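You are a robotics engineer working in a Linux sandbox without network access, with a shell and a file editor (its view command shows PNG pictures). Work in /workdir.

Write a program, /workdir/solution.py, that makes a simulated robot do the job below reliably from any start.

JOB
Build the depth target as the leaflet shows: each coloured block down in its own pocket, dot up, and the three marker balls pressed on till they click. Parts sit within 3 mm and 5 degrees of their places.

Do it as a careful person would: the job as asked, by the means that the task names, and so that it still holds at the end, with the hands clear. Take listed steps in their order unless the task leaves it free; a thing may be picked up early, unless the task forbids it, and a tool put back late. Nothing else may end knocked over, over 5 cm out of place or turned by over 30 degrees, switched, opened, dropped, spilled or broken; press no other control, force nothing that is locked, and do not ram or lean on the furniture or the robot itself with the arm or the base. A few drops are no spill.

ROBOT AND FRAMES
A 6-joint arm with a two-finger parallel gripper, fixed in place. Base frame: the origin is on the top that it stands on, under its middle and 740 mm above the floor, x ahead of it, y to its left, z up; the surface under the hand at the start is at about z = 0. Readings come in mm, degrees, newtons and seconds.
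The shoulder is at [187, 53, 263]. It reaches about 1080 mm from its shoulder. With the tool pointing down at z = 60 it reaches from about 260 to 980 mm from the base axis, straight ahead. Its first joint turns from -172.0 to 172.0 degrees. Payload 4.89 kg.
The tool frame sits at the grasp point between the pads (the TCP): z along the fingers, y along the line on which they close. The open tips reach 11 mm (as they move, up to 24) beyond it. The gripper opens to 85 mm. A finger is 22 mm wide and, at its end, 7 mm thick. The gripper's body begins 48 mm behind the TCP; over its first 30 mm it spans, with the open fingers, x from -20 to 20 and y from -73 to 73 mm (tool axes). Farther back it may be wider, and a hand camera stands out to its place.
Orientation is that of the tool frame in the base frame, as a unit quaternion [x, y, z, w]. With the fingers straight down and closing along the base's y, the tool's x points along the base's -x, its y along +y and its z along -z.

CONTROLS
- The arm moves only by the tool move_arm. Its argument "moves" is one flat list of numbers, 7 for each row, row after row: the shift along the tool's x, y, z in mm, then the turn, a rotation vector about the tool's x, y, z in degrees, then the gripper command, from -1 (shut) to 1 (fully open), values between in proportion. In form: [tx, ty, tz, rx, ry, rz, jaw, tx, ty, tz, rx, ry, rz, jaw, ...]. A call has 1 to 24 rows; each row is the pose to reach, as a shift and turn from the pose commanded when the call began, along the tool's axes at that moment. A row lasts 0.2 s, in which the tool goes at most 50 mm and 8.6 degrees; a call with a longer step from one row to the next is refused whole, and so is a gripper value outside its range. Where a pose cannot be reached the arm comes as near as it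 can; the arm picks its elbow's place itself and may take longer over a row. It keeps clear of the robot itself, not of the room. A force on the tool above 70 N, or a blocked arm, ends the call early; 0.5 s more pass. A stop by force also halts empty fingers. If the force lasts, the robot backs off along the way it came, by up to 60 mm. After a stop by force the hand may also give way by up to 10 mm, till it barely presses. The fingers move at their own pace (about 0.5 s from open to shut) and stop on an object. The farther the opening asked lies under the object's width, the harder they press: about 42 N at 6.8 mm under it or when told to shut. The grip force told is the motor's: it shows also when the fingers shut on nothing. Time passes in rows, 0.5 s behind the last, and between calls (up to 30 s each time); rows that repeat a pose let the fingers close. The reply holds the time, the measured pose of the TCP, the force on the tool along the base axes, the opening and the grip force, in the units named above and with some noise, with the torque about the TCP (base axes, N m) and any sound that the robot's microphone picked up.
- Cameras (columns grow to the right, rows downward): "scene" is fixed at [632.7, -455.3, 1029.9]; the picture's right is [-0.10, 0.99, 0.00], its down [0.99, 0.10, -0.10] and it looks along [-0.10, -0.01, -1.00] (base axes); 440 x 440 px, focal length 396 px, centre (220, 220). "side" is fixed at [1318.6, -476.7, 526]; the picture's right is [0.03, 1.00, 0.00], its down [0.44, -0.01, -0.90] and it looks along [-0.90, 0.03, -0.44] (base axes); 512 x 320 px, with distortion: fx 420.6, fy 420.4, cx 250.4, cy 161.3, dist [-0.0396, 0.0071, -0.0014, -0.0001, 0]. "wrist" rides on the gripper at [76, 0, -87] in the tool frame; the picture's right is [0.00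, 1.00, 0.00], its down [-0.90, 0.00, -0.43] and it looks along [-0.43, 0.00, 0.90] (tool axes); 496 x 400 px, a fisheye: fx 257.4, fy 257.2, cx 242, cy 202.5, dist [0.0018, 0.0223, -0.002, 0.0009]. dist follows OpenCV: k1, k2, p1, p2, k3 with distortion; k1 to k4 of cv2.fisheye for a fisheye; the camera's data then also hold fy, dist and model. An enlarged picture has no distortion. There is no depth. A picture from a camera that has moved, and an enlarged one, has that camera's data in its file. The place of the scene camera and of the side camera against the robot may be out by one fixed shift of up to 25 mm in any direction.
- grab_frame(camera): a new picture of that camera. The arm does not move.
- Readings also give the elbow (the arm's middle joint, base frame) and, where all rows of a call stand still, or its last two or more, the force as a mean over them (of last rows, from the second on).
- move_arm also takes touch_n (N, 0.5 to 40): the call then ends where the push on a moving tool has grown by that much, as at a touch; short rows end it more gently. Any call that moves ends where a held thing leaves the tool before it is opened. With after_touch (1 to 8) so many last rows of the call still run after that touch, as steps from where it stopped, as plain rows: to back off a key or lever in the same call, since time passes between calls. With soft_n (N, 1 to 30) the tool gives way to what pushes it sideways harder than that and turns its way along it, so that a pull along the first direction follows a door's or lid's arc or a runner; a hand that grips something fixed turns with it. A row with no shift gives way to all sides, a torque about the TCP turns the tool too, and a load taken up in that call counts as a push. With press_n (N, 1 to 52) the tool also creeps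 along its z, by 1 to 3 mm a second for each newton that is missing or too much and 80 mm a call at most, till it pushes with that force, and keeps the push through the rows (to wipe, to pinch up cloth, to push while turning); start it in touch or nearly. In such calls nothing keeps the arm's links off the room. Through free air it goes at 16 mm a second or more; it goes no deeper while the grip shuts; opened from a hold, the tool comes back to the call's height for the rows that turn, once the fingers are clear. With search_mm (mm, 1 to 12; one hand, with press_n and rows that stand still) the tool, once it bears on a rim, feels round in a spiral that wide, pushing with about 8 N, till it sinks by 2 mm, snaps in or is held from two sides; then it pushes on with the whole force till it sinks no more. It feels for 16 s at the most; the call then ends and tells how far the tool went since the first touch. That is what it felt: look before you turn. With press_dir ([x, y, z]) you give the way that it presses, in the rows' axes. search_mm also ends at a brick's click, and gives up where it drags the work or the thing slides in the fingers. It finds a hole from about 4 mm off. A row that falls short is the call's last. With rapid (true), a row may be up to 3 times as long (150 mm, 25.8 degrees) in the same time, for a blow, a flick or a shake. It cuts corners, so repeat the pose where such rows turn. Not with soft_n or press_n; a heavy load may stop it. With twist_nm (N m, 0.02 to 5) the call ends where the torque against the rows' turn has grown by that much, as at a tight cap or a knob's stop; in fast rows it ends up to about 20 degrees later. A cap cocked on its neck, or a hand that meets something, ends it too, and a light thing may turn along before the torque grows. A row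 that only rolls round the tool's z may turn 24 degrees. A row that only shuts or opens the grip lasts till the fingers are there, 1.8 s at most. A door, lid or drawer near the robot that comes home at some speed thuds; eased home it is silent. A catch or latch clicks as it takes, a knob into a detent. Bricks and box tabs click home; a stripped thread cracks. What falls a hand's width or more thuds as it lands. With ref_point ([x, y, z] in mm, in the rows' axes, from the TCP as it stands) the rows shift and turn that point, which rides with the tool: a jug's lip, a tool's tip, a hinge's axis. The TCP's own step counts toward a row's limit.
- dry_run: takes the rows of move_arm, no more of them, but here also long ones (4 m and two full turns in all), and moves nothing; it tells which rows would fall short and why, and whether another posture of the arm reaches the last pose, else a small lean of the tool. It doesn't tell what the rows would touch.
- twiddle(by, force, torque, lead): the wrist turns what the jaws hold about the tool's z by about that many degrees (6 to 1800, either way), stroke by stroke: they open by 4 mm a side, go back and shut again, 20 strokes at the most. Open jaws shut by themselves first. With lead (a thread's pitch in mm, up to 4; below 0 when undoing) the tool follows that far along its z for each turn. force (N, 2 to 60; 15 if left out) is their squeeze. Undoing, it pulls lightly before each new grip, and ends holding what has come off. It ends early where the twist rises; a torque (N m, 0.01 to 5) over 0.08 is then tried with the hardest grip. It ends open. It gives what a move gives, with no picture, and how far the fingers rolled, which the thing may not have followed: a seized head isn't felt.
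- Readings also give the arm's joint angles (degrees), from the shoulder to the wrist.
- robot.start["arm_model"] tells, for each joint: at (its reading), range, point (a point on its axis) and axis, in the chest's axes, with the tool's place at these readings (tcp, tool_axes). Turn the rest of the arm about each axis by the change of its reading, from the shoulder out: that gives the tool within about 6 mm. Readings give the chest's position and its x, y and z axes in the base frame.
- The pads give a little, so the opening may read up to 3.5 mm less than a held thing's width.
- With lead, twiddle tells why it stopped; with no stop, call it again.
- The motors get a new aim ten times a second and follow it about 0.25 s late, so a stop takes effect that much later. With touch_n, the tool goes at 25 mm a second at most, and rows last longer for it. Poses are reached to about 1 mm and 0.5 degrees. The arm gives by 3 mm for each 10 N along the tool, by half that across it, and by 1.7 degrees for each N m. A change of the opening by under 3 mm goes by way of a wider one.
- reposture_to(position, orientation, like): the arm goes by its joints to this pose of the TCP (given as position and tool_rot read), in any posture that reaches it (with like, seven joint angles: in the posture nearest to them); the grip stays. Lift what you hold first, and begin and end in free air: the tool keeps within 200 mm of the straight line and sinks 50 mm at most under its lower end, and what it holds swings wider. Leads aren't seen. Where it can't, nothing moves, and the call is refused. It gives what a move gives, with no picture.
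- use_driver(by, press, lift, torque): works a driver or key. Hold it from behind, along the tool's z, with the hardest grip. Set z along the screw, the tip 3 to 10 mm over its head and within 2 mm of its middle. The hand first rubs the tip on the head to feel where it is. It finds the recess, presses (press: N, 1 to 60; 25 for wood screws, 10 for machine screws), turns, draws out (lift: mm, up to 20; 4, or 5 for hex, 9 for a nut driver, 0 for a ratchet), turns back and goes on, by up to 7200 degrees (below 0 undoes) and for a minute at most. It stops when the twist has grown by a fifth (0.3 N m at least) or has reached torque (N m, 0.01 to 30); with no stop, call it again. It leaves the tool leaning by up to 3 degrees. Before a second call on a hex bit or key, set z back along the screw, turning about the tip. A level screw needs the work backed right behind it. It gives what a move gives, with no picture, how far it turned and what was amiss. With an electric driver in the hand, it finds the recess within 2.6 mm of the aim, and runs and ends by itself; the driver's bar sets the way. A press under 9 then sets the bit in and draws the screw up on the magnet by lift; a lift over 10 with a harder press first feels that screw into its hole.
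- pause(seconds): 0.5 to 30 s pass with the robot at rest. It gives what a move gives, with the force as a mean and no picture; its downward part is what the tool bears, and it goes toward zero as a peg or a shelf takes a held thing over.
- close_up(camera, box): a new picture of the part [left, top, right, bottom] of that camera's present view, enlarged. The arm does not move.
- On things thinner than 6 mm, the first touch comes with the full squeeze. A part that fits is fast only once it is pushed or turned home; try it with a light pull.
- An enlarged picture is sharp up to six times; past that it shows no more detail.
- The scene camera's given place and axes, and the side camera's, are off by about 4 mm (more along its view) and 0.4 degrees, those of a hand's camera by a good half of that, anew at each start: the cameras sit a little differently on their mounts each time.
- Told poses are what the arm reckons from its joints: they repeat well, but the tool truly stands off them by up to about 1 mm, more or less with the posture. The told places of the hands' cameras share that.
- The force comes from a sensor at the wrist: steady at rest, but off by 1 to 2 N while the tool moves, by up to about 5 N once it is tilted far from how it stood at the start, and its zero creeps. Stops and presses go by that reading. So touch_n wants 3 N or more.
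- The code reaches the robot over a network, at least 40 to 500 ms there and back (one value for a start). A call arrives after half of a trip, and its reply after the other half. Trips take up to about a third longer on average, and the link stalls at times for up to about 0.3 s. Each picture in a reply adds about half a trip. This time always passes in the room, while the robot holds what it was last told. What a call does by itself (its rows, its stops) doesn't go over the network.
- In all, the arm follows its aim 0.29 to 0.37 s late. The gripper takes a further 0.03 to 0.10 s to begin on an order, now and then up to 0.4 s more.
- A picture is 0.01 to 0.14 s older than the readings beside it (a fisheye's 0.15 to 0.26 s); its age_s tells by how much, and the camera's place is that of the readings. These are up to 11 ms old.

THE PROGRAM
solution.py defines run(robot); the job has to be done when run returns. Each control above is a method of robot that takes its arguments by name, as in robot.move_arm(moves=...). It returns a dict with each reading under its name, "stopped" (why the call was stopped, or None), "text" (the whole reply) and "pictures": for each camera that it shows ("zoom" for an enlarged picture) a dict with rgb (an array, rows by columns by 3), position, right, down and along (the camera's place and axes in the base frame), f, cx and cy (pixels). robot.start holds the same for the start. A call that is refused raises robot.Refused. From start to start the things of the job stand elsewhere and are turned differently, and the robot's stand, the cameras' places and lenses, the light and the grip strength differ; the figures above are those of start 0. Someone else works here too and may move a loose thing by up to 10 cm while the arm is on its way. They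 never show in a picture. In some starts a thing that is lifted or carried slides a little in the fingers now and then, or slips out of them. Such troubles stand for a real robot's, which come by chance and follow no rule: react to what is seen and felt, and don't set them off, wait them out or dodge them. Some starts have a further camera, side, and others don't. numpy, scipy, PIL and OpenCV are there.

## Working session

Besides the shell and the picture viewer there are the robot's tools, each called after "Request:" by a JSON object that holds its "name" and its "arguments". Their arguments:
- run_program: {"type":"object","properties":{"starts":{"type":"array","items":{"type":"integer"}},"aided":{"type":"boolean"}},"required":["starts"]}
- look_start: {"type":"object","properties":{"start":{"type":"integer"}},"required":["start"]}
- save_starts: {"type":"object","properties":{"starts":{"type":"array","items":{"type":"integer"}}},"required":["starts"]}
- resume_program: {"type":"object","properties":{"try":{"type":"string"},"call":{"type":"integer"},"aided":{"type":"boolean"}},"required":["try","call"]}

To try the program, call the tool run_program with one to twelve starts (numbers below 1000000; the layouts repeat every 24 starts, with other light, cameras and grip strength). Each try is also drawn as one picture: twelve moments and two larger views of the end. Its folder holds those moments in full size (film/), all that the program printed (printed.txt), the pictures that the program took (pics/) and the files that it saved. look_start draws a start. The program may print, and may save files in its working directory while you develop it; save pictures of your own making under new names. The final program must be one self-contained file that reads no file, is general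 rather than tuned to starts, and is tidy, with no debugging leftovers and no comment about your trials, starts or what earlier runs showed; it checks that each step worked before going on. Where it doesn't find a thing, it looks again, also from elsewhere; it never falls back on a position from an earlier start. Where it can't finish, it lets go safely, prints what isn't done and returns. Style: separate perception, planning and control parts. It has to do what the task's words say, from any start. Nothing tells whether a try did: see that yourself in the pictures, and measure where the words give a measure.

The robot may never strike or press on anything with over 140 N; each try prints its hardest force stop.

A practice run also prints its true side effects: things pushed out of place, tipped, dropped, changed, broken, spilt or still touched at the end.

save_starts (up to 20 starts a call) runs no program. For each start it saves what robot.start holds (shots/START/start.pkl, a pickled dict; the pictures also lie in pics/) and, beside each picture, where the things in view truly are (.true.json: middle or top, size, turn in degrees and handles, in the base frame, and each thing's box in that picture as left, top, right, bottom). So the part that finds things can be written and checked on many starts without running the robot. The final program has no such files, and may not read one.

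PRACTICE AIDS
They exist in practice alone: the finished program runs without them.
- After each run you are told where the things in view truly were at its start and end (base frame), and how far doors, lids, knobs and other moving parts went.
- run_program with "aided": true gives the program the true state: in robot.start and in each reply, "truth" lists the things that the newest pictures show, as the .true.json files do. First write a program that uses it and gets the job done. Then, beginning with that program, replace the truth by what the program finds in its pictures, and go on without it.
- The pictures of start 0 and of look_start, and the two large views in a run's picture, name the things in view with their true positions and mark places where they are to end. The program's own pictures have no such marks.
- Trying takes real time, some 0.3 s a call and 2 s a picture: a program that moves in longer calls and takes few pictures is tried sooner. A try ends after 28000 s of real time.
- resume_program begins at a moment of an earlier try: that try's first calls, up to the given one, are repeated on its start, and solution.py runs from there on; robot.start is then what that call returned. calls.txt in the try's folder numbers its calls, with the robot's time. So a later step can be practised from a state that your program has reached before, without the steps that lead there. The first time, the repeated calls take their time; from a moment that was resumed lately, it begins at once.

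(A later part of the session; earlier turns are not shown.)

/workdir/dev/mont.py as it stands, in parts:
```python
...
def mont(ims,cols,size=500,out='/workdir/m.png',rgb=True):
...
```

```bash
cd /workdir && ls -la . src dev runs | head -80 && cat src/00_head.py src/10_geometry.py src/20_kit.py
```

```text
.:
total 3580
drwxr-xr-x  8 agent agent    4096 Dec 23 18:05 .
drwxr-xr-x 22 root  root     4096 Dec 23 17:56 ..
drwxr-xr-x  2 agent agent    4096 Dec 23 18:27 dev
-rw-r--r--  1 agent agent 3599423 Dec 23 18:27 m.png
drwxr-xr-x  2 agent agent    4096 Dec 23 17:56 pics
drwxr-xr-x 18 agent agent    4096 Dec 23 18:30 runs
drwxr-xr-x 26 agent agent    4096 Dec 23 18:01 shots
-rw-r--r--  1 agent agent   32316 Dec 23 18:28 solution.py
drwxr-xr-x  2 agent agent    4096 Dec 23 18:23 src
drwxr-xr-x  3 agent agent    4096 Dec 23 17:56 start0

dev:
total 13040
drwxr-xr-x 2 agent agent     4096 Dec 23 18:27 .
drwxr-xr-x 8 agent agent     4096 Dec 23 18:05 ..
-rw-r--r-- 1 agent agent     2769 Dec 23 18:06 basic.py
-rw-r--r-- 1 agent agent      303 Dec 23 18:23 build.py
-rw-r--r-- 1 agent agent     3547 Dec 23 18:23 collect.py
-rw-r--r-- 1 agent agent      181 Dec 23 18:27 env.py
-rw-r--r-- 1 agent agent     5591 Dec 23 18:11 fitplate.py
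-rw-r--r-- 1 agent agent      564 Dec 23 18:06 mont.py
-rw-r--r-- 1 agent agent 13294458 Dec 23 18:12 platecams.pkl
-rw-r--r-- 1 agent agent      790 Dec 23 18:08 rect.py
-rw-r--r-- 1 agent agent      987 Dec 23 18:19 t_hand.py
-rw-r--r-- 1 agent agent      516 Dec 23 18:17 t_kin.py
-rw-r--r-- 1 agent agent     1352 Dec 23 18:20 t_room.py
-rw-r--r-- 1 agent agent      692 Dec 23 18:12 tips.py

runs:
total 72
drwxr-xr-x 18 agent agent 4096 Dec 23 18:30 .
drwxr-xr-x  8 agent agent 4096 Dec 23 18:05 ..
drwxr-xr-x  4 agent agent 4096 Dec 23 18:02 003_start11
drwxr-xr-x  4 agent agent 4096 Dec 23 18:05 004_start11
drwxr-xr-x  4 agent agent 4096 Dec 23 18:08 005_start19
drwxr-xr-x  4 agent agent 4096 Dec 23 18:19 006_start19
drwxr-xr-x  4 agent agent 4096 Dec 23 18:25 007_start22
drwxr-xr-x  4 agent agent 4096 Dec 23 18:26 007_start4
drwxr-xr-x  4 agent agent 4096 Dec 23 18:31 008_start0
drwxr-xr-x  4 agent agent 4096 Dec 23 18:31 008_start11
drwxr-xr-x  4 agent agent 4096 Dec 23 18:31 008_start14
drwxr-xr-x  4 agent agent 4096 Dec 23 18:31 008_start17
drwxr-xr-x  4 agent agent 4096 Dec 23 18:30 008_start19
drwxr-xr-x  4 agent agent 4096 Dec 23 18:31 008_start2
drwxr-xr-x  4 agent agent 4096 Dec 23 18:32 008_start20
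drwxr-xr-x  4 agent agent 4096 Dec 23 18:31 008_start22
drwxr-xr-x  4 agent agent 4096 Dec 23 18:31 008_start23
drwxr-xr-x  4 agent agent 4096 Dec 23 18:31 008_start6

src:
total 52
drwxr-xr-x 2 agent agent  4096 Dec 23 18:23 .
drwxr-xr-x 8 agent agent  4096 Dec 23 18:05 ..
-rw-r--r-- 1 agent agent   497 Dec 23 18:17 00_head.py
-rw-r--r-- 1 agent agent  5478 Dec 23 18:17 10_geometry.py
-rw-r--r-- 1 agent agent 10611 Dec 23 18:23 20_kit.py
-rw-r--r-- 1 agent agent  4329 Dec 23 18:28 30_robot.py
-rw-r--r-- 1 agent agent  5740 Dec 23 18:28 50_routes.py
-rw-r--r-- 1 agent agent  2113 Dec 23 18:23 60_control.py
"""Builds the depth target: eight keyed blocks into their pockets, then three marker balls onto their posts.

The file has these parts: geometry, the kit, the robot, perception, planning, control, and the job that uses them.
Lengths are in mm and angles in degrees; a pose is a 4 x 4 matrix in the base frame unless said otherwise.
"""
import itertools
from dataclasses import dataclass, field

import cv2
import numpy as np
from scipy import ndimage
from scipy.spatial.transform import Rotation


# ======================================================================================================================
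# Geometry
# ======================================================================================================================

X, Y, Z = np.eye(3)


def unit(v):
    v = np.asarray(v, float)
    return v / np.maximum(np.linalg.norm(v, axis=-1, keepdims=True), 1e-9)


def turn(vector):
    """Rotation matrix of a rotation vector."""
    return Rotation.from_rotvec(vector, degrees=True).as_matrix()


def turn_vector(matrix):
    return Rotation.from_matrix(matrix).as_rotvec(degrees=True)


def swing(a, b):
    """The shortest rotation that takes direction a to direction b."""
    return turn(unit(np.cross(a, b)) * angle(a, b))


def angle(a, b):
    return np.degrees(np.arccos(np.clip(np.sum(unit(a) * unit(b), axis=-1), -1, 1)))


def heading(v):
    return np.degrees(np.arctan2(v[..., 1], v[..., 0]))


def wrap(degrees):
    return (degrees + 180) % 360 - 180


def pose(rotation=np.eye(3), position=(0, 0, 0)):
    rotation, position = np.asarray(rotation, float), np.asarray(position, float)
    result = np.zeros(np.broadcast_shapes(rotation.shape[:-2], position.shape[:-1]) + (4, 4))
    result[..., :3, :3], result[..., :3, 3], result[..., 3, 3] = rotation, position, 1
    return result


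def level_pose(x, y, z, yaw):
    return pose(turn(Z * yaw), (x, y, z))


def shifted(frame, offset):
    """The pose moved along the base axes."""
    return pose(position=offset) @ frame


def inverse(frame):
    return np.linalg.inv(frame)


def carry(frame, points):
    """Points given in the frame, seen from outside it."""
    return np.asarray(points, float) @ frame[:3, :3].T + frame[:3, 3]


def difference(a, b):
    """Distance and angle between two poses."""
    return np.linalg.norm(a[:3, 3] - b[:3, 3]), np.linalg.norm(turn_vector(a[:3, :3].T @ b[:3, :3]))


def lean(frame):
    """How far the frame's z is from straight up."""
    return angle(frame[..., :3, 2], Z)


def grid(*axes):
    return np.stack(np.meshgrid(*axes, indexing="ij"), axis=-1).reshape(-1, len(axes))


class Boxes:
    """A set of oriented boxes: the shape in which everything is checked for collisions and for blocking a view."""

    def __init__(self, frames=(), halves=()):
        self.frames = np.asarray(frames, float).reshape(-1, 4, 4)
        self.halves = np.asarray(halves, float).reshape(-1, 3)

    @staticmethod
    def between(low, high):
        low, high = np.asarray(low, float), np.asarray(high, float)
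        return Boxes(pose(position=(low + high) / 2), abs(high - low) / 2)

    @staticmethod
    def bar(a, b, side, half_side, half_across, overhang=0.0):
        """A box from point a to point b, with its x along side."""
        a, b = np.asarray(a, float), np.asarray(b, float)
        along = unit(b - a)
        axes = np.column_stack([side, np.cross(along, side), along])
        return Boxes(pose(axes, (a + b) / 2), (half_side, half_across, np.linalg.norm(b - a) / 2 + overhang))

    def __add__(self, other):
        return Boxes(np.concatenate([self.frames, other.frames]), np.concatenate([self.halves, other.halves]))

    def at(self, frame):
        return Boxes(frame @ self.frames, self.halves)

    def grown(self, margin):
        return Boxes(self.frames, self.halves + margin)

    def distance(self, points):
        """Distance from each point to the nearest box."""
        local = np.einsum("...bi,bij->...bj", points[..., None, :] - self.frames[:, :3, 3], self.frames[:, :3, :3])
        return np.linalg.norm(np.maximum(abs(local) - self.halves, 0), axis=-1).min(axis=-1, initial=np.inf)

    def hide(self, eye, points):
        """Which points have a box between them and the eye."""
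        axes = self.frames[:, :3, :3]
        start = np.einsum("bi,bij->bj", eye - self.frames[:, :3, 3], axes)
        ray = np.einsum("ni,bij->nbj", points - eye, axes)
        ray[abs(ray) < 1e-9] = 1e-9
        middle, spread = -start / ray, self.halves / abs(ray)
        enter, leave = (middle - spread).max(axis=2), (middle + spread).min(axis=2)
        return ((enter < leave) & (enter < 1) & (leave > 0)).any(axis=1)

    def gap(self, other, limit=40.0):
        """Smallest gap to the other boxes by separating axes, capped at the limit; below 0 they overlap."""
        offset = self.frames[:, None, :3, 3] - other.frames[:, :3, 3]
        local = np.einsum("abi,bij->abj", offset, other.frames[:, :3, :3])
        reach = np.linalg.norm(self.halves, axis=1)[:, None] + limit
        mine, theirs = np.nonzero(np.linalg.norm(np.maximum(abs(local) - other.halves, 0), axis=2) < reach)
        if not len(mine):
            return limit
        a, b, t = other.halves[theirs], self.halves[mine], local[mine, theirs]
        r = other.frames[theirs, :3, :3].transpose(0, 2, 1) @ self.frames[mine, :3, :3]
        s, u, v = abs(r), [1, 2, 0], [2, 0, 1]
        faces_a = abs(t) - a - np.einsum("nij,nj->ni", s, b)
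        faces_b = abs(np.einsum("nij,ni->nj", r, t)) - b - np.einsum("nij,ni->nj", s, a)
        edges = (abs(t[:, v, None] * r[:, u] - t[:, u, None] * r[:, v])
                 - a[:, u, None] * s[:, v] - a[:, v, None] * s[:, u]
                 - b[:, None, u] * s[:, :, v] - b[:, None, v] * s[:, :, u])
        edges = np.where(s < 0.999, edges / np.sqrt(np.maximum(1 - r * r, 1e-4)), -np.inf)
        return min(limit, np.hstack([faces_a, faces_b, edges.reshape(-1, 9)]).max(axis=1).min())


# ======================================================================================================================
# The kit, as the leaflet shows it
# ======================================================================================================================

BLOCK_HALF, BLOCK_CUT, DOT_RADIUS, DOT_CORE = 16.0, 11.0, 7.0, 2.4
BALL_RADIUS, SOCKET_RADIUS, SOCKET_TOP, BALL_FOOT = 9.5, 7.5, 7.0, 18.5
POCKET_HALF, POCKET_CUT, POCKET_DEPTH = 16.45, 11.35, 10.0
PLATE_HALF, PLATE_THICKNESS = np.array([125.0, 97.0]), 16.0
LABEL_LOW, LABEL_HIGH = np.array([-102.65, -87.15]), np.array([-17.35, -72.95])
POST_RADIUS, PIN_LENGTH = 6.0, 9.0
BOARD_HALF, BOARD_THICKNESS = np.array([310.0, 160.0]), 10.0
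LEAFLET_HALF_WIDTH, LEAFLET_TOP, LEAFLET_DEPTH = 210.0, np.array([0.0, 141.0, 265.0]), 193.0

# The plate's frame lies in the middle of its top, with the label at its lower left.
# In the leaflet's order: colour, height, the pocket's middle, and the turn that takes the cut corner there from +x+y.
BLOCK_STEPS = (("red", 54, (-30, 30), -90), ("white", 66, (-90, 30), 0),
               ("yellow", 48, (90, 30), 180), ("blue", 60, (30, 30), 90),
               ("purple", 24, (-30, -30), 0), ("green", 36, (-90, -30), 90),
               ("teal", 30, (90, -30), -90), ("orange", 42, (30, -30), 180))
POST_SHOULDERS = np.array([(-110, 83, 44), (110, 83, 29), (60, -83, 14)], float)


def keyed_square(half, cut):
    return np.array([(half, -half), (half, half - cut), (half - cut, half), (-half, half), (-half, -half)], float)


def rectangle(low, high):
    return np.array([low, (high[0], low[1]), high, (low[0], high[1])], float)


def raised(points, z):
    return np.column_stack([points, np.full(len(points), float(z))])


def along_sides(corners, spacing, inset):
    """Points along the sides of a closed polygon, with the sides' directions."""
    pieces = [along_line(a, b, spacing, inset) for a, b in zip(corners, np.roll(corners, -1, axis=0))]
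    return tuple(np.concatenate(column) for column in zip(*pieces))


def along_line(a, b, spacing, inset):
    length, direction = np.linalg.norm(b - a), unit(b - a)
    steps = np.linspace(inset, length - inset, max(2, int(length / spacing)))
    return a + steps[:, None] * direction, np.tile(direction, (len(steps), 1))


def around(middle, u, v, radius, count):
    """Points on a circle, with its directions there."""
    t = np.arange(count)[:, None] * 2 * np.pi / count
    return middle + radius * (np.cos(t) * u + np.sin(t) * v), np.cos(t) * v - np.sin(t) * u


def inside(polygon, points, margin):
    sides = unit(np.roll(polygon, -1, axis=0) - polygon)
    offset = points[:, None, :2] - polygon[:, :2]
    return (sides[:, 0] * offset[..., 1] - sides[:, 1] * offset[..., 0] > margin).all(axis=1)


def on_level(eye, points, z):
    """Where the rays from the eye through the points meet the level z."""
    return eye + (points - eye) * ((z - eye[2]) / (points[..., 2:] - eye[2]))


def joined(pieces):
    return tuple(np.concatenate(column) for column in zip(*pieces))


# Each shape gives the outline that an eye sees of it, in the shape's frame, as points, directions and signs.
# A sign of 1 says that the edge is brighter on its left, -1 on its right, 0 that this is not known.


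class Block:
    """A square prism with one corner cut. Its frame lies in its middle, with the dot towards +z."""

    def __init__(self, colour, height):
        self.colour, self.foot = colour, height / 2
        self.section = keyed_square(BLOCK_HALF, BLOCK_CUT)
        self.corners = np.vstack([raised(self.section, self.foot), raised(self.section, -self.foot)])
        self.boxes = Boxes(pose(), (BLOCK_HALF, BLOCK_HALF, self.foot))
        sides = unit(np.roll(self.section, -1, axis=0) - self.section)
        self.normals = np.vstack([raised(sides[:, ::-1] * (1, -1), 0), Z, -Z])
        self.offsets = (self.normals @ self.corners.T).max(axis=1)
        edges = []
        for k in range(5):
            following = (k + 1) % 5
            for a, b, faces in ((k, following, (k, 5)), (k + 5, following + 5, (k, 6)), (k, k + 5, (k, (k - 1) % 5))):
                points, directions = along_line(self.corners[a], self.corners[b], 3.0, 2.0)
                edges.append((points, directions, np.tile(faces, (len(points), 1))))
        self.points, self.directions, self.faces = joined(edges)

    def facing(self, eye):
        """For each face, the sine of the angle under which the eye sees it."""
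        return (self.normals @ eye - self.offsets) / np.linalg.norm(eye)

    def outline(self, eye):
        facing = self.facing(eye)[self.faces]
        seen = (facing.max(axis=1) > 0.06) & ((facing.min(axis=1) < 0) | (facing.min(axis=1) > 0.06))
        return self.points[seen], self.directions[seen], np.zeros(seen.sum())

    def lowest(self, frame):
        return carry(frame, self.corners)[:, 2].min()


class Ball:
    """A sphere on a black socket. Its frame lies in the sphere's middle, with the socket towards -z."""

    colour, foot = "grey", BALL_FOOT
    boxes = Boxes.between((-BALL_RADIUS, -BALL_RADIUS, -BALL_FOOT), (BALL_RADIUS, BALL_RADIUS, BALL_RADIUS))

    def outline(self, eye):
        view = unit(eye)
        across = unit(np.cross(Z, view + 1e-6 * X))
        near = np.cross(across, Z)
        dip = BALL_RADIUS ** 2 / np.linalg.norm(eye)
        rim, rim_ways = around(dip * view, across, np.cross(view, across), np.sqrt(BALL_RADIUS ** 2 - dip ** 2), 40)
        keep = (rim[:, 2] > -SOCKET_TOP + 1) | (view[2] > 0.15)
        base, base_ways = around(-BALL_FOOT * Z, near, across, SOCKET_RADIUS, 28)
        contour = (base @ near) * view[2] >= 0
        socket = [(base[contour], base_ways[contour] * np.sign(view[2]))]
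        socket.append(along_line(SOCKET_RADIUS * across - BALL_FOOT * Z, SOCKET_RADIUS * across - 8 * Z, 1.5, 1.0))
        socket.append(along_line(-SOCKET_RADIUS * across - 8 * Z, -SOCKET_RADIUS * across - BALL_FOOT * Z, 1.5, 1.0))
        points, ways = joined(socket)
        clear = np.linalg.norm(np.cross(unit(points - eye), eye), axis=1) > BALL_RADIUS + 0.8
        return joined([(rim[keep], rim_ways[keep], np.zeros(keep.sum())),
                       (points[clear], ways[clear], -np.ones(clear.sum()))])

    def lowest(self, frame):
        upright = frame[2, 2]
        socket = -BALL_FOOT * upright - SOCKET_RADIUS * np.sqrt(max(0.0, 1 - upright ** 2))
        return frame[2, 3] + min(-BALL_RADIUS, socket)


class Plate:
    """The black plate with its white pocket floors, its label and its posts."""

    pockets = [carry(level_pose(*middle, 0, yaw), raised(keyed_square(POCKET_HALF, POCKET_CUT), 0))
               for _, _, middle, yaw in BLOCK_STEPS]
    slab = Boxes.between((*-PLATE_HALF, -PLATE_THICKNESS), (*PLATE_HALF, 0))
    posts = [Boxes.between((x - POST_RADIUS, y - POST_RADIUS, 0), (x + POST_RADIUS, y + POST_RADIUS, z + PIN_LENGTH))
             for x, y, z in POST_SHOULDERS]

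    def outline(self, eye):
        label, label_ways = along_sides(raised(rectangle(LABEL_LOW, LABEL_HIGH), 0), 3.0, 1.5)
        pieces = [(label, label_ways, np.ones(len(label)))]
        for pocket in self.pockets:
            rim, ways = along_sides(pocket, 3.0, 2.0)
            over_floor = inside(pocket, on_level(eye, rim, -POCKET_DEPTH), 0.4)
            pieces.append((rim[over_floor], ways[over_floor], np.ones(over_floor.sum())))
        border, ways = along_sides(raised(rectangle(-PLATE_HALF, PLATE_HALF), 0), 4.0, 3.0)
        far = np.cross(ways, eye - border)[:, 2] > 0
        border[~far, 2] = -PLATE_THICKNESS
        keep = far | (np.arange(len(far)) % 3 == 0)
        points, ways, signs = joined(pieces + [(border[keep], ways[keep], -np.ones(keep.sum()))])
        clear = ~sum(self.posts, Boxes()).grown(1.5).hide(eye, points)
        return points[clear], ways[clear], signs[clear]


PLATE, BALL = Plate(), Ball()


@dataclass(eq=False)
class Part:
    """A block or a ball, and where it was last seen."""
    name: str
    shape: object
    frame: np.ndarray = None
    seat: np.ndarray = None
    fitted: bool = False

    @property
    def is_ball(self):
        return self.shape is BALL


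def kit_parts():
    """The parts in the order of the leaflet, each with its seat in the plate's frame."""
    blocks = [Part(f"{colour} block", Block(colour, height), seat=level_pose(*middle, height / 2 - POCKET_DEPTH, yaw))
              for colour, height, middle, yaw in BLOCK_STEPS]
    return blocks + [Part(f"ball for the {name} post", BALL, seat=pose(position=shoulder + BALL_FOOT * Z))
                     for name, shoulder in zip(("tall", "middle", "short"), POST_SHOULDERS)]


@dataclass
class World:
    """What is known of the table. The board's frame lies on its top, the leaflet's in the middle of its foot."""
    plate: np.ndarray = None
    board: np.ndarray = None
    leaflet: np.ndarray = None
    parts: list = field(default_factory=kit_parts)

    def ground(self):
        boxes = Boxes.between((-2000, -2000, -200), (2000, 2000, 0))
        if self.board is not None:
            boxes += Boxes.between((*-BOARD_HALF, -BOARD_THICKNESS), (*BOARD_HALF, 0)).at(self.board)
        if self.plate is not None:
            boxes += PLATE.slab.at(self.plate)
        return boxes

    def things(self, without=None):
        """The posts and the parts."""
        boxes = Boxes() if self.plate is None else sum(PLATE.posts, Boxes()).at(self.plate)
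        for part in self.parts:
            if part is not without and part.frame is not None:
                boxes += part.shape.boxes.at(part.frame)
        return boxes

    def panel(self):
        if self.leaflet is None:
            return Boxes()
        return Boxes.bar(4 * Y, LEAFLET_TOP + 4 * Y, X, LEAFLET_HALF_WIDTH + 3, 6).at(self.leaflet)

    def room(self):
        """The robot's stand, the leaflet and the wall behind it."""
        if self.leaflet is None:
            return STAND
        base = Boxes.between((-LEAFLET_HALF_WIDTH, 0, 0), (LEAFLET_HALF_WIDTH, LEAFLET_DEPTH, 6))
        wall = Boxes.between((-2000, LEAFLET_DEPTH, 0), (2000, LEAFLET_DEPTH + 500, 2000))
        return STAND + self.panel() + (base + wall).at(self.leaflet)

    def obstacles(self, without=None):
        return self.ground() + self.things(without) + self.room()

    def level_at(self, point):
        """Height of the table, the board or the plate under a point."""
        for frame, half in ((self.plate, PLATE_HALF), (self.board, BOARD_HALF)):
            if np.all(abs(carry(inverse(frame), point)[:2]) < half):
                return frame[2, 3]
        return 0.0
```

```bash
cd /workdir && cat src/30_robot.py src/50_routes.py src/60_control.py dev/collect.py dev/env.py dev/build.py
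```

```text
# ======================================================================================================================
# The robot
# ======================================================================================================================

JAW_SPAN = 85.0
PAD_HALF_WIDTH = 11.0
POINTING_DOWN = np.diag([1.0, -1.0, -1.0])
CAMERA_MOUNT = pose([[0, -0.9025, -0.4307], [1, 0, 0], [0, -0.4307, 0.9025]], (76, 0, -87))

SHOULDER = np.array([60.0, 0.0, 263.0])
UPPER_ARM, FOREARM, SIDE_OFFSET, WRIST_LINK, WRIST_TO_TCP = 425.0, 392.0, 134.0, 100.0, 242.0
JOINT_RANGE = np.array([[-168, 168], [-90, 108], [10, 158], [-60, 268], [20, 160], [-174.5, 174.5]], float)
JOINT_RESERVE = np.array([4, 4, 10, 4, 4, 4], float)

CAMERA_BODY = Boxes.between((38, -20, -135), (99, 20, -82))
STAND = (Boxes.between((-170, -220, 0), (162, 152, 106)) + Boxes.between((-25, -85, 100), (145, 85, 345))
         + Boxes.between((-125, -205, 100), (-35, -115, 1200)))


def tip_reach(opening):
    """How far the fingertips lie beyond the TCP at this opening."""
    return np.sqrt(57.5 ** 2 - (opening / 2 - 5.7) ** 2) - 33.0


def hand_boxes(opening):
    """The gripper in the tool frame."""
    half, tip = opening / 2, tip_reach(opening)
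    crank = np.radians(32.6) - np.arcsin((half - 5.7) / 57.5)
    boxes = Boxes.between((-16, -42, -105), (16, 42, -62)) + Boxes.between((-16, -24, -62), (16, 24, -48))
    boxes += Boxes.between((-40, -40, -185), (40, 40, -100)) + Boxes.between((-57, -19, -128), (-35, 19, -83))
    for side in (-1, 1):
        knuckle = (0, side * (half + 25.5), tip - 51)
        elbow = (0, side * (30.6 + 31.8 * np.cos(crank)), -83.5 + 31.8 * np.sin(crank))
        boxes += Boxes.between((-PAD_HALF_WIDTH, side * half, tip - 38), (PAD_HALF_WIDTH, side * (half + 7.5), tip))
        boxes += Boxes.between((-8, side * (half + 7), tip - 44), (8, side * (half + 14), tip - 5))
        boxes += Boxes.bar((0, side * (half + 9), tip - 30), knuckle, X, 9, 6)
        boxes += Boxes.bar(knuckle, elbow, X, 14, 7, 6)
        boxes += Boxes.bar(elbow, (0, side * 30.6, -83.5), X, 14, 8, 6)
        boxes += Boxes.bar((0, side * (half + 7.5), tip - 44.5), (0, side * 13.2, -77.5), X, 19.5, 6, 6)
    return boxes


def joints_for(tool, reserve=0.0):
    """Joint angles, elbow up, for a tool pose; None where that is out of range or within the reserve of its ends."""
    wrist = tool[:3, 3] - WRIST_TO_TCP * tool[:3, 2] - SHOULDER
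    radius = np.hypot(wrist[0], wrist[1])
    if radius < 1.5 * SIDE_OFFSET:
        return None
    base = np.arctan2(wrist[1], wrist[0]) - np.arcsin(SIDE_OFFSET / radius)
    outward, sideways = np.array([np.cos(base), np.sin(base), 0]), np.array([-np.sin(base), np.cos(base), 0])
    pitch = np.arctan2(-tool[:3, 2] @ outward, -tool[2, 2])
    link = np.cos(pitch) * outward - np.sin(pitch) * Z
    roll = np.arctan2(-link @ tool[:3, 1], -link @ tool[:3, 0])
    out, up = (wrist - WRIST_LINK * link) @ outward, (wrist - WRIST_LINK * link)[2]
    bend = (out ** 2 + up ** 2 - UPPER_ARM ** 2 - FOREARM ** 2) / (2 * UPPER_ARM * FOREARM)
    if abs(bend) > 1:
        return None
    elbow = np.arccos(bend)
    shoulder = np.arctan2(out, up) - np.arctan2(FOREARM * np.sin(elbow), UPPER_ARM + FOREARM * bend)
    joints = np.degrees([base, shoulder, elbow, shoulder + elbow - pitch, np.arccos(tool[:3, 2] @ sideways), -roll])
    within = (joints >= JOINT_RANGE[:, 0] + reserve) & (joints <= JOINT_RANGE[:, 1] - reserve)
    return joints if within.all() else None


def arm_boxes(tool, joints):
    """The forearm and the wrist in the base frame."""
    base, shoulder, elbow, bend = np.radians(joints[:4])
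    outward, sideways = np.array([np.cos(base), np.sin(base), 0]), np.array([-np.sin(base), np.cos(base), 0])
    pitch = shoulder + elbow - bend
    link = np.cos(pitch) * outward - np.sin(pitch) * Z
    last = tool[:3, 3] - WRIST_TO_TCP * tool[:3, 2]
    middle = last - WRIST_LINK * link
    first = middle - 127 * sideways
    top = SHOULDER + 7 * sideways + UPPER_ARM * (np.sin(shoulder) * outward + np.cos(shoulder) * Z)
    return (Boxes.bar(top, first, sideways, 58, 50, 42) + Boxes.bar(first, middle, link, 42, 42, 42)
            + Boxes.bar(middle, last, sideways, 42, 42, 50)
            + Boxes.bar(last - 55 * tool[:3, 2], last + 60 * tool[:3, 2], link, 42, 42))


# ======================================================================================================================
# Planning: routes and viewpoints
# ======================================================================================================================

ROW_SHIFT, ROW_TURN = 45.0, 8.0
TRAVEL_LEVEL = 95.0
ROUTE_MARGIN = 10.0
JOINT_COST = np.array([1.5, 2.0, 1.5, 1.0, 1.0, 0.5])


def tool_pointing(yaw, direction=-Z):
    """Tool orientation with the camera's side at this yaw, swung from straight down to point in the direction."""
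    return swing(-Z, direction) @ turn(Z * yaw) @ POINTING_DOWN


def moving_boxes(tool, opening, load=Boxes()):
    """The arm, the hand and its load (given in the tool frame) at a tool pose; None where it is out of reach."""
    joints = joints_for(tool)
    if joints is None:
        return None
    return (hand_boxes(opening) + CAMERA_BODY + load).at(tool) + arm_boxes(tool, joints)


def clearance(tool, opening, obstacles, load=Boxes()):
    boxes = moving_boxes(tool, opening, load)
    return -np.inf if boxes is None else boxes.gap(obstacles)


def effort(a, b):
    """A measure of the arm's way between two tool poses."""
    start, goal = joints_for(a), joints_for(b, JOINT_RESERVE)
    return np.inf if goal is None else 0.0 if start is None else abs(goal - start) @ JOINT_COST


def straight(a, b, step=ROW_SHIFT, winding=0):
    """Tool poses from a (left out) to b, close enough for rows; the lean and the yaw change evenly."""
    leans = [turn_vector(swing(-Z, frame[:3, 2])) for frame in (a, b)]
    yaws = [heading(turn(-vector) @ frame[:3, 0]) for vector, frame in zip(leans, (a, b))]
    spin = wrap(yaws[1] - yaws[0]) + 360 * winding
    rotation = np.hypot(1.2 * np.linalg.norm(leans[1] - leans[0]), spin) + 0.3 * np.linalg.norm(leans[1] - leans[0])
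    count = max(1, int(np.ceil(max(np.linalg.norm(b[:3, 3] - a[:3, 3]) / step, rotation / ROW_TURN))))
    t = np.arange(1, count + 1)[:, None] / count
    rotations = turn(leans[0] + t * (leans[1] - leans[0])) @ turn(Z * (yaws[0] + t * spin)) @ POINTING_DOWN
    return list(pose(rotations, a[:3, 3] + t * (b[:3, 3] - a[:3, 3])))


def leg(a, b, step):
    """The straight way that the joints can follow without meeting a limit, or None."""
    for winding in (0, 1, -1):
        poses = straight(a, b, step, winding)
        joints = [joints_for(tool) for tool in poses]
        if all(j is not None for j in joints):
            start = joints_for(a)
            track = np.array(joints if start is None else [start] + joints)
            if abs(np.diff(track, axis=0)).max(initial=0) < 45:
                return poses
    return None


def lifted(tool, opening, load, level):
    """The pose raised until all of the hand is above the level, and drawn in if the arm is too short for that."""
    boxes = (hand_boxes(opening) + CAMERA_BODY + load).at(tool)
    lowest = (boxes.frames[:, 2, 3] - np.sum(abs(boxes.frames[:, 2, :3]) * boxes.halves, axis=1)).min()
    inward = unit((SHOULDER - tool[:3, 3]) * (1, 1, 0))
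    poses = [shifted(tool, Z * max(0.0, level - lowest) + inward * back) for back in (0, 10, 25, 50, 90)]
    return next((p for p in poses if joints_for(p, JOINT_RESERVE / 2) is not None), poses[0])


def route(start, goal, world, opening, load=Boxes(), without=None, step=ROW_SHIFT):
    """Legs of tool poses that lead clear of everything: up, across above the parts, and down. None if there is none."""
    obstacles = world.obstacles(without)
    ends = [gap for gap in (clearance(tool, opening, obstacles, load) for tool in (start, goal)) if gap > -np.inf]
    margin = min(ROUTE_MARGIN, min(ends, default=0) - 1.5)
    middle = (start[:3, 3] + goal[:3, 3]) / 2 if world.plate is None else world.plate[:3, 3]
    for level, detour in itertools.product((TRAVEL_LEVEL, 170, 290), (False, True)):
        up, over = (lifted(tool, opening, load, level) for tool in (start, goal))
        stops = [start, up, over, goal]
        if detour:
            stops[2:2] = [pose(tool[:3, :3], (*middle[:2], max(up[2, 3], over[2, 3]))) for tool in (up, over)]
        legs = [leg(a, b, step) for a, b in zip(stops, stops[1:]) if b is goal or max(difference(a, b)) > 1]
        if all(poses is not None for poses in legs):
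            if all(clearance(tool, opening, obstacles, load) > margin for poses in legs for tool in poses):
                return legs
    return None


def direction_at(azimuth, slant):
    return turn(Z * azimuth) @ turn(Y * slant) @ Z


def viewpoints(start, target, directions, distance, world, part=None, yaws=range(0, 360, 30), sight=13.0):
    """Tool poses, the nearest first, at which the hand's camera has a free view of the target from one of the
    directions. The target then lies `sight` degrees off the tool's axis, towards the fingers."""
    options = []
    for direction, yaw in itertools.product(directions, yaws):
        level = tool_pointing(yaw)
        rotation = swing(level @ turn(-Y * sight) @ Z, -direction) @ level
        tool = pose(rotation, target + distance * direction - rotation @ CAMERA_MOUNT[:3, 3])
        options.append((effort(start, tool) + angle(rotation[:, 2], -Z), tool, direction))
    obstacles, blockers = world.obstacles(), world.things(part) + world.panel()
    probes = target + np.vstack([np.zeros(3), 14 * grid([-1, 1], [-1, 1], [0])])
    found = []
    for cost, tool, direction in sorted(options, key=lambda option: option[0]):
        if cost < np.inf and clearance(tool, JAW_SPAN, obstacles) > 2 * ROUTE_MARGIN:
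            if part is None or not blockers.hide(target + distance * direction, probes).any():
                yield tool
            else:
                found.append(tool)
    yield from found


# ======================================================================================================================
# Control
# ======================================================================================================================

MAX_ROWS = 24


class Trouble(Exception):
    """A step didn't work; the text says how."""


class Arm:
    """The robot's controls in terms of poses. Rows are reckoned from the measured pose, so errors don't add up."""

    def __init__(self, robot):
        self.robot = robot
        self.opening = JAW_SPAN
        self._note(robot.start)

    def _note(self, reply):
        self.reply = reply
        self.tool = pose(Rotation.from_quat(reply["tool_rot"]).as_matrix(), reply["position"])
        self.width = reply["grip_width"]
        self.force = np.array(reply.get("mean force") or reply["contact_force"], float)

    def move(self, poses, **options):
        """One call through the poses. Returns why it was stopped, or None."""
        relative = inverse(self.tool) @ np.array(poses)
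        jaw = np.full(len(poses), np.clip(2 * self.opening / JAW_SPAN - 1, -1, 1))
        rows = np.column_stack([relative[:, :3, 3], turn_vector(relative[:, :3, :3]), jaw])
        try:
            self._note(self.robot.move_arm(moves=rows.ravel().tolist(), **options))
        except self.robot.Refused as refusal:
            raise Trouble(f"a move was refused: {refusal}") from refusal
        return self.reply["stopped"]

    def follow(self, legs):
        """Travels through free air, resting briefly at each corner."""
        poses = [tool for poses in legs for tool in poses + poses[-1:]]
        while poses:
            count = min(len(poses), MAX_ROWS - 4)
            stopped = self.move(poses[:count])
            if stopped:
                raise Trouble(f"the arm was stopped on its way: {stopped}")
            poses = poses[count:]

    def go_straight(self, goal, step=ROW_SHIFT):
        self.follow([straight(self.tool, goal, step)])

    def set_opening(self, opening):
        self.opening = opening
        self.move([self.tool] * 2)

import pickle
def fisheye_px(P):
    r=np.hypot(P[:,0],P[:,1]); th=np.arctan2(r,P[:,2]); k=[0.0018,0.0223,-0.002,0.0009]
    d=th*(1+k[0]*th**2+k[1]*th**4+k[2]*th**6+k[3]*th**8)/np.maximum(r,1e-9)
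    return np.c_[242+257.4*P[:,0]*d,202.5+257.2*P[:,1]*d]
def run(robot):
    arm=Arm(robot); W=World(); log=[]; truth={}
    def note(r):
        for t in r.get('truth',[]):
            k=t['name'] if 'ball' not in t['name'] else 'ball%d_%d'%tuple(t['centre'][:2]); truth[k]=t
    def pic(tag,cam='wrist',pts=None):
        if pts is None: r=robot.grab_frame(camera=cam)
        else:
            uv=fisheye_px(carry(inverse(arm.tool@CAMERA_MOUNT),pts)); lo=np.clip(uv.min(0),0,[496,400]);hi=np.clip(uv.max(0),0,[496,400])
            r=robot.close_up(camera=cam,box=[int(v) for v in (*lo,*hi)])
        if len(log)<4: print(r.keys(), r['text'][:300])
        note(r); log.append(dict(tag=tag,pic=list(r['pictures'].values())[0],tool=arm.tool,width=arm.width))
    def ring(target,radius):
        eye=carry(arm.tool,CAMERA_MOUNT[:3,3]); d=unit(target-eye); u=unit(np.cross(d,arm.tool[:3,1]))
        return around(target,u,np.cross(d,u),radius,12)[0]
    def go(gen):
        for k,tool in zip(range(6),gen):
            legs=route(arm.tool,tool,W,85)
            if legs: arm.follow(legs); return True
        print('NO ROUTE'); return False
    note(robot.start)
    arm.go_straight(pose(arm.tool[:3,:3],[*arm.tool[:2,3],400]))
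    out=unit((arm.tool[:3,3]-SHOULDER)*[1,1,0]); arm.go_straight(pose(arm.tool[:3,:3],SHOULDER*[1,1,0]+out*400+Z*400))
    pic('scene','scene')
    t=truth['target plate']; W.plate=level_pose(*t['centre'][:2],26,t['yaw'])
    yaw=135 if t['centre'][1]<-300 else 180
    if 'target kit board' in truth: t=truth['target kit board']; W.board=level_pose(*t['centre'][:2],10,t['yaw'])
    else: W.board=level_pose(*t['centre'][:2],10,yaw)@pose(position=(0,-40,0))
    W.leaflet=W.board@pose(position=(0,245,-10))
    byaw=heading(W.board[:3,0]); yaws=None
    for s,aim in ((300,300),(100,200),(-100,-200),(-300,-300)):
        target=carry(W.board,(aim,15,10)); ok=False
        for back in range(0,400,25):
            eye=carry(W.board,(s+back,15,500)); d=eye-target
            if go(viewpoints(arm.tool,target,[unit(d)],np.linalg.norm(d),W,yaws=yaws or (byaw+90,byaw-90),sight=7)): break
        pic('survey',pts=ring(target,265))
        if abs(s)==100: pic('wide')
    if 'leaflet' in truth: t=truth['leaflet']; W.leaflet=level_pose(*t['centre'][:2],0,t['yaw'])@pose(position=(0,-96.5,0))
    print(sorted(truth))
    balls=[t for k,t in truth.items() if k.startswith('ball')]
    for p in W.parts:
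        t=balls.pop() if p.is_ball else truth[p.name]; p.frame=level_pose(*t['centre'],t['yaw']); p.t=t
    for yaw in (0,120,240):
        target=W.plate[:3,3]
        go(viewpoints(arm.tool,target,[direction_at(yaw,15)],300,W,yaws=[yaw,yaw+20]))
        pic('plate',pts=ring(target,150))
    rng=np.random.default_rng(int(W.plate[0,3])); todo=[p for p in W.parts if p.t['tilt'] or 'white' in p.name or 'green' in p.name or p is W.parts[-1] or rng.random()<0.15]
    for p in todo:
        target=np.array(p.t['centre']); used=[]
        for k in range(2):
            dirs=[d for d in (direction_at(a,30) for a in range(0,360,30)) if all(angle(d,u)>45 for u in used)]
            if go(viewpoints(arm.tool,target,dirs,230,W,part=p)):
                used.append(unit(carry(arm.tool,CAMERA_MOUNT[:3,3])-target)); pic(('part',p.t),pts=ring(target,62))
    pickle.dump(dict(log=log,truth=truth),open('data.pkl','wb'))
import sys;sys.path.insert(0,'/workdir/dev');from mont import *;import pickle,json,glob,time,build
exec(build.source())
np.set_printoptions(precision=2,suppress=True,linewidth=170)
import glob,sys
def source(skip=()):
    return ''.join(open(f).read() for f in sorted(glob.glob('/workdir/src/*.py')) if not any(k in f for k in skip))
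if __name__=='__main__':
    s=source()
    for f in sys.argv[1:]: s+='\n'+open(f).read()
    open('/workdir/solution.py','w').write(s.rstrip()+'\n')
```

```bash
cd /workdir && cat dev/mont.py && cat > dev/look.py <<'E'
exec(open('dev/env.py').read())
import sys
d=pickle.load(open(glob.glob('runs/00[78]_start%s/data.pkl'%sys.argv[1])[0],'rb'))
print([ (e['tag'] if isinstance(e['tag'],str) else e['tag'][1]['name']) for e in d['log']])
for k,t in d['truth'].items(): print(k,{a:b for a,b in t.items() if a not in('name','box')})
mont([e['pic']['rgb'] for e in d['log']][:20],5,400)
print({k:v for k,v in d['log'][1]['pic'].items() if k!='rgb'})
print({k:v for k,v in d['log'][3]['pic'].items() if k!='rgb'})
E
python dev/look.py 20
```

```text
import cv2,numpy as np
def mont(ims,cols,size=500,out='/workdir/m.png',rgb=True):
    t=[]
    for i in ims:
        if i.ndim==2: i=cv2.cvtColor(i.astype(np.uint8),cv2.COLOR_GRAY2RGB)
        s=size/max(i.shape[:2]); j=cv2.resize(i,None,fx=s,fy=s,interpolation=cv2.INTER_CUBIC if s>1 else cv2.INTER_AREA)
        c=np.zeros((size,size,3),np.uint8); c[:j.shape[0],:j.shape[1]]=j[:size,:size]; t.append(c)
    while len(t)%cols: t.append(t[0]*0)
    m=np.vstack([np.hstack(t[k:k+cols]) for k in range(0,len(t),cols)])
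    cv2.imwrite(out,m[...,::-1] if rgb else m)
['scene', 'survey', 'survey', 'wide', 'survey', 'wide', 'survey', 'plate', 'plate', 'plate', 'white block', 'white block', 'blue block', 'blue block', 'green block', 'green block', 'teal block', 'teal block', 'marker ball', 'marker ball', 'marker ball', 'marker ball']
target plate {'centre': [719.0, -135.0, 45.0], 'size': [250.0, 194.0, 70.0], 'yaw': -180.0, 'tilt': 0, 'foot_top_z': [10.0, 80.0]}
white block {'centre': [807.0, -318.0, 16.0], 'size': [32.0, 32.0, 66.0], 'yaw': -11.0, 'tilt': 90, 'foot_top_z': [0.0, 32.0]}
red block {'centre': [568.0, -301.0, 27.0], 'size': [32.0, 32.0, 54.0], 'yaw': 35.0, 'tilt': 0, 'foot_top_z': [0.0, 54.0]}
blue block {'centre': [354.0, -90.0, 16.0], 'size': [32.0, 32.0, 60.0], 'yaw': -119.0, 'tilt': 90, 'foot_top_z': [0.0, 32.0]}
yellow block {'centre': [649.0, -279.0, 24.0], 'size': [32.0, 32.0, 48.0], 'yaw': 159.0, 'tilt': 0, 'foot_top_z': [0.0, 48.0]}
green block {'centre': [487.0, -221.0, 28.0], 'size': [32.0, 32.0, 36.0], 'yaw': 87.0, 'tilt': 0, 'foot_top_z': [10.0, 46.0]}
purple block {'centre': [886.0, -135.0, 22.0], 'size': [32.0, 32.0, 24.0], 'yaw': -18.0, 'tilt': 0, 'foot_top_z': [10.0, 34.0]}
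orange block {'centre': [1003.0, -243.0, 31.0], 'size': [32.0, 32.0, 42.0], 'yaw': -77.0, 'tilt': 0, 'foot_top_z': [10.0, 52.0]}
teal block {'centre': [397.0, -267.0, 20.0], 'size': [32.0, 32.0, 30.0], 'yaw': 69.0, 'tilt': 23, 'foot_top_z': [0.0, 40.0]}
ball907_42 {'centre': [907.0, 42.0, 24.0], 'size': [19.0, 19.0, 28.0], 'yaw': 73.0, 'tilt': 0, 'foot_top_z': [10.0, 38.0]}
ball557_-54 {'centre': [557.0, -54.0, 24.0], 'size': [19.0, 19.0, 28.0], 'yaw': -105.0, 'tilt': 0, 'foot_top_z': [10.0, 38.0]}
ball869_35 {'centre': [869.0, 35.0, 24.0], 'size': [19.0, 19.0, 28.0], 'yaw': 16.0, 'tilt': 0, 'foot_top_z': [10.0, 38.0]}
target kit board {'centre': [719.0, -95.0, 5.0], 'size': [620.0, 320.0, 10.0], 'yaw': -180.0, 'tilt': 0, 'foot_top_z': [0.0, 10.0]}
leaflet {'centre': [821.0, -473.0, 133.0], 'size': [420.0, 193.0, 265.0], 'yaw': 180.0, 'tilt': 0, 'foot_top_z': [0.0, 265.0]}
{'position': array([ 419.1, -110.4,  510.3]), 'right': array([ 1.,  0., -0.]), 'down': array([ 0.  , -0.95,  0.32]), 'along': array([-0.  , -0.32, -0.95]), 'f': 349.8, 'cx': 247.8, 'cy': 407.7, 'age_s': 0.177}
{'position': array([ 619.5, -112.3,  509.1]), 'right': array([ 0.98, -0.01, -0.2 ]), 'down': array([ 0.05, -0.95,  0.31]), 'along': array([-0.2 , -0.31, -0.93]), 'f': 257.4, 'cx': 242.0, 'cy': 202.5, 'fy': 257.2, 'dist': array([ 0.  ,  0.02, -0.  ,  0.  ]), 'model': 'fisheye', 'age_s': 0.182}
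```

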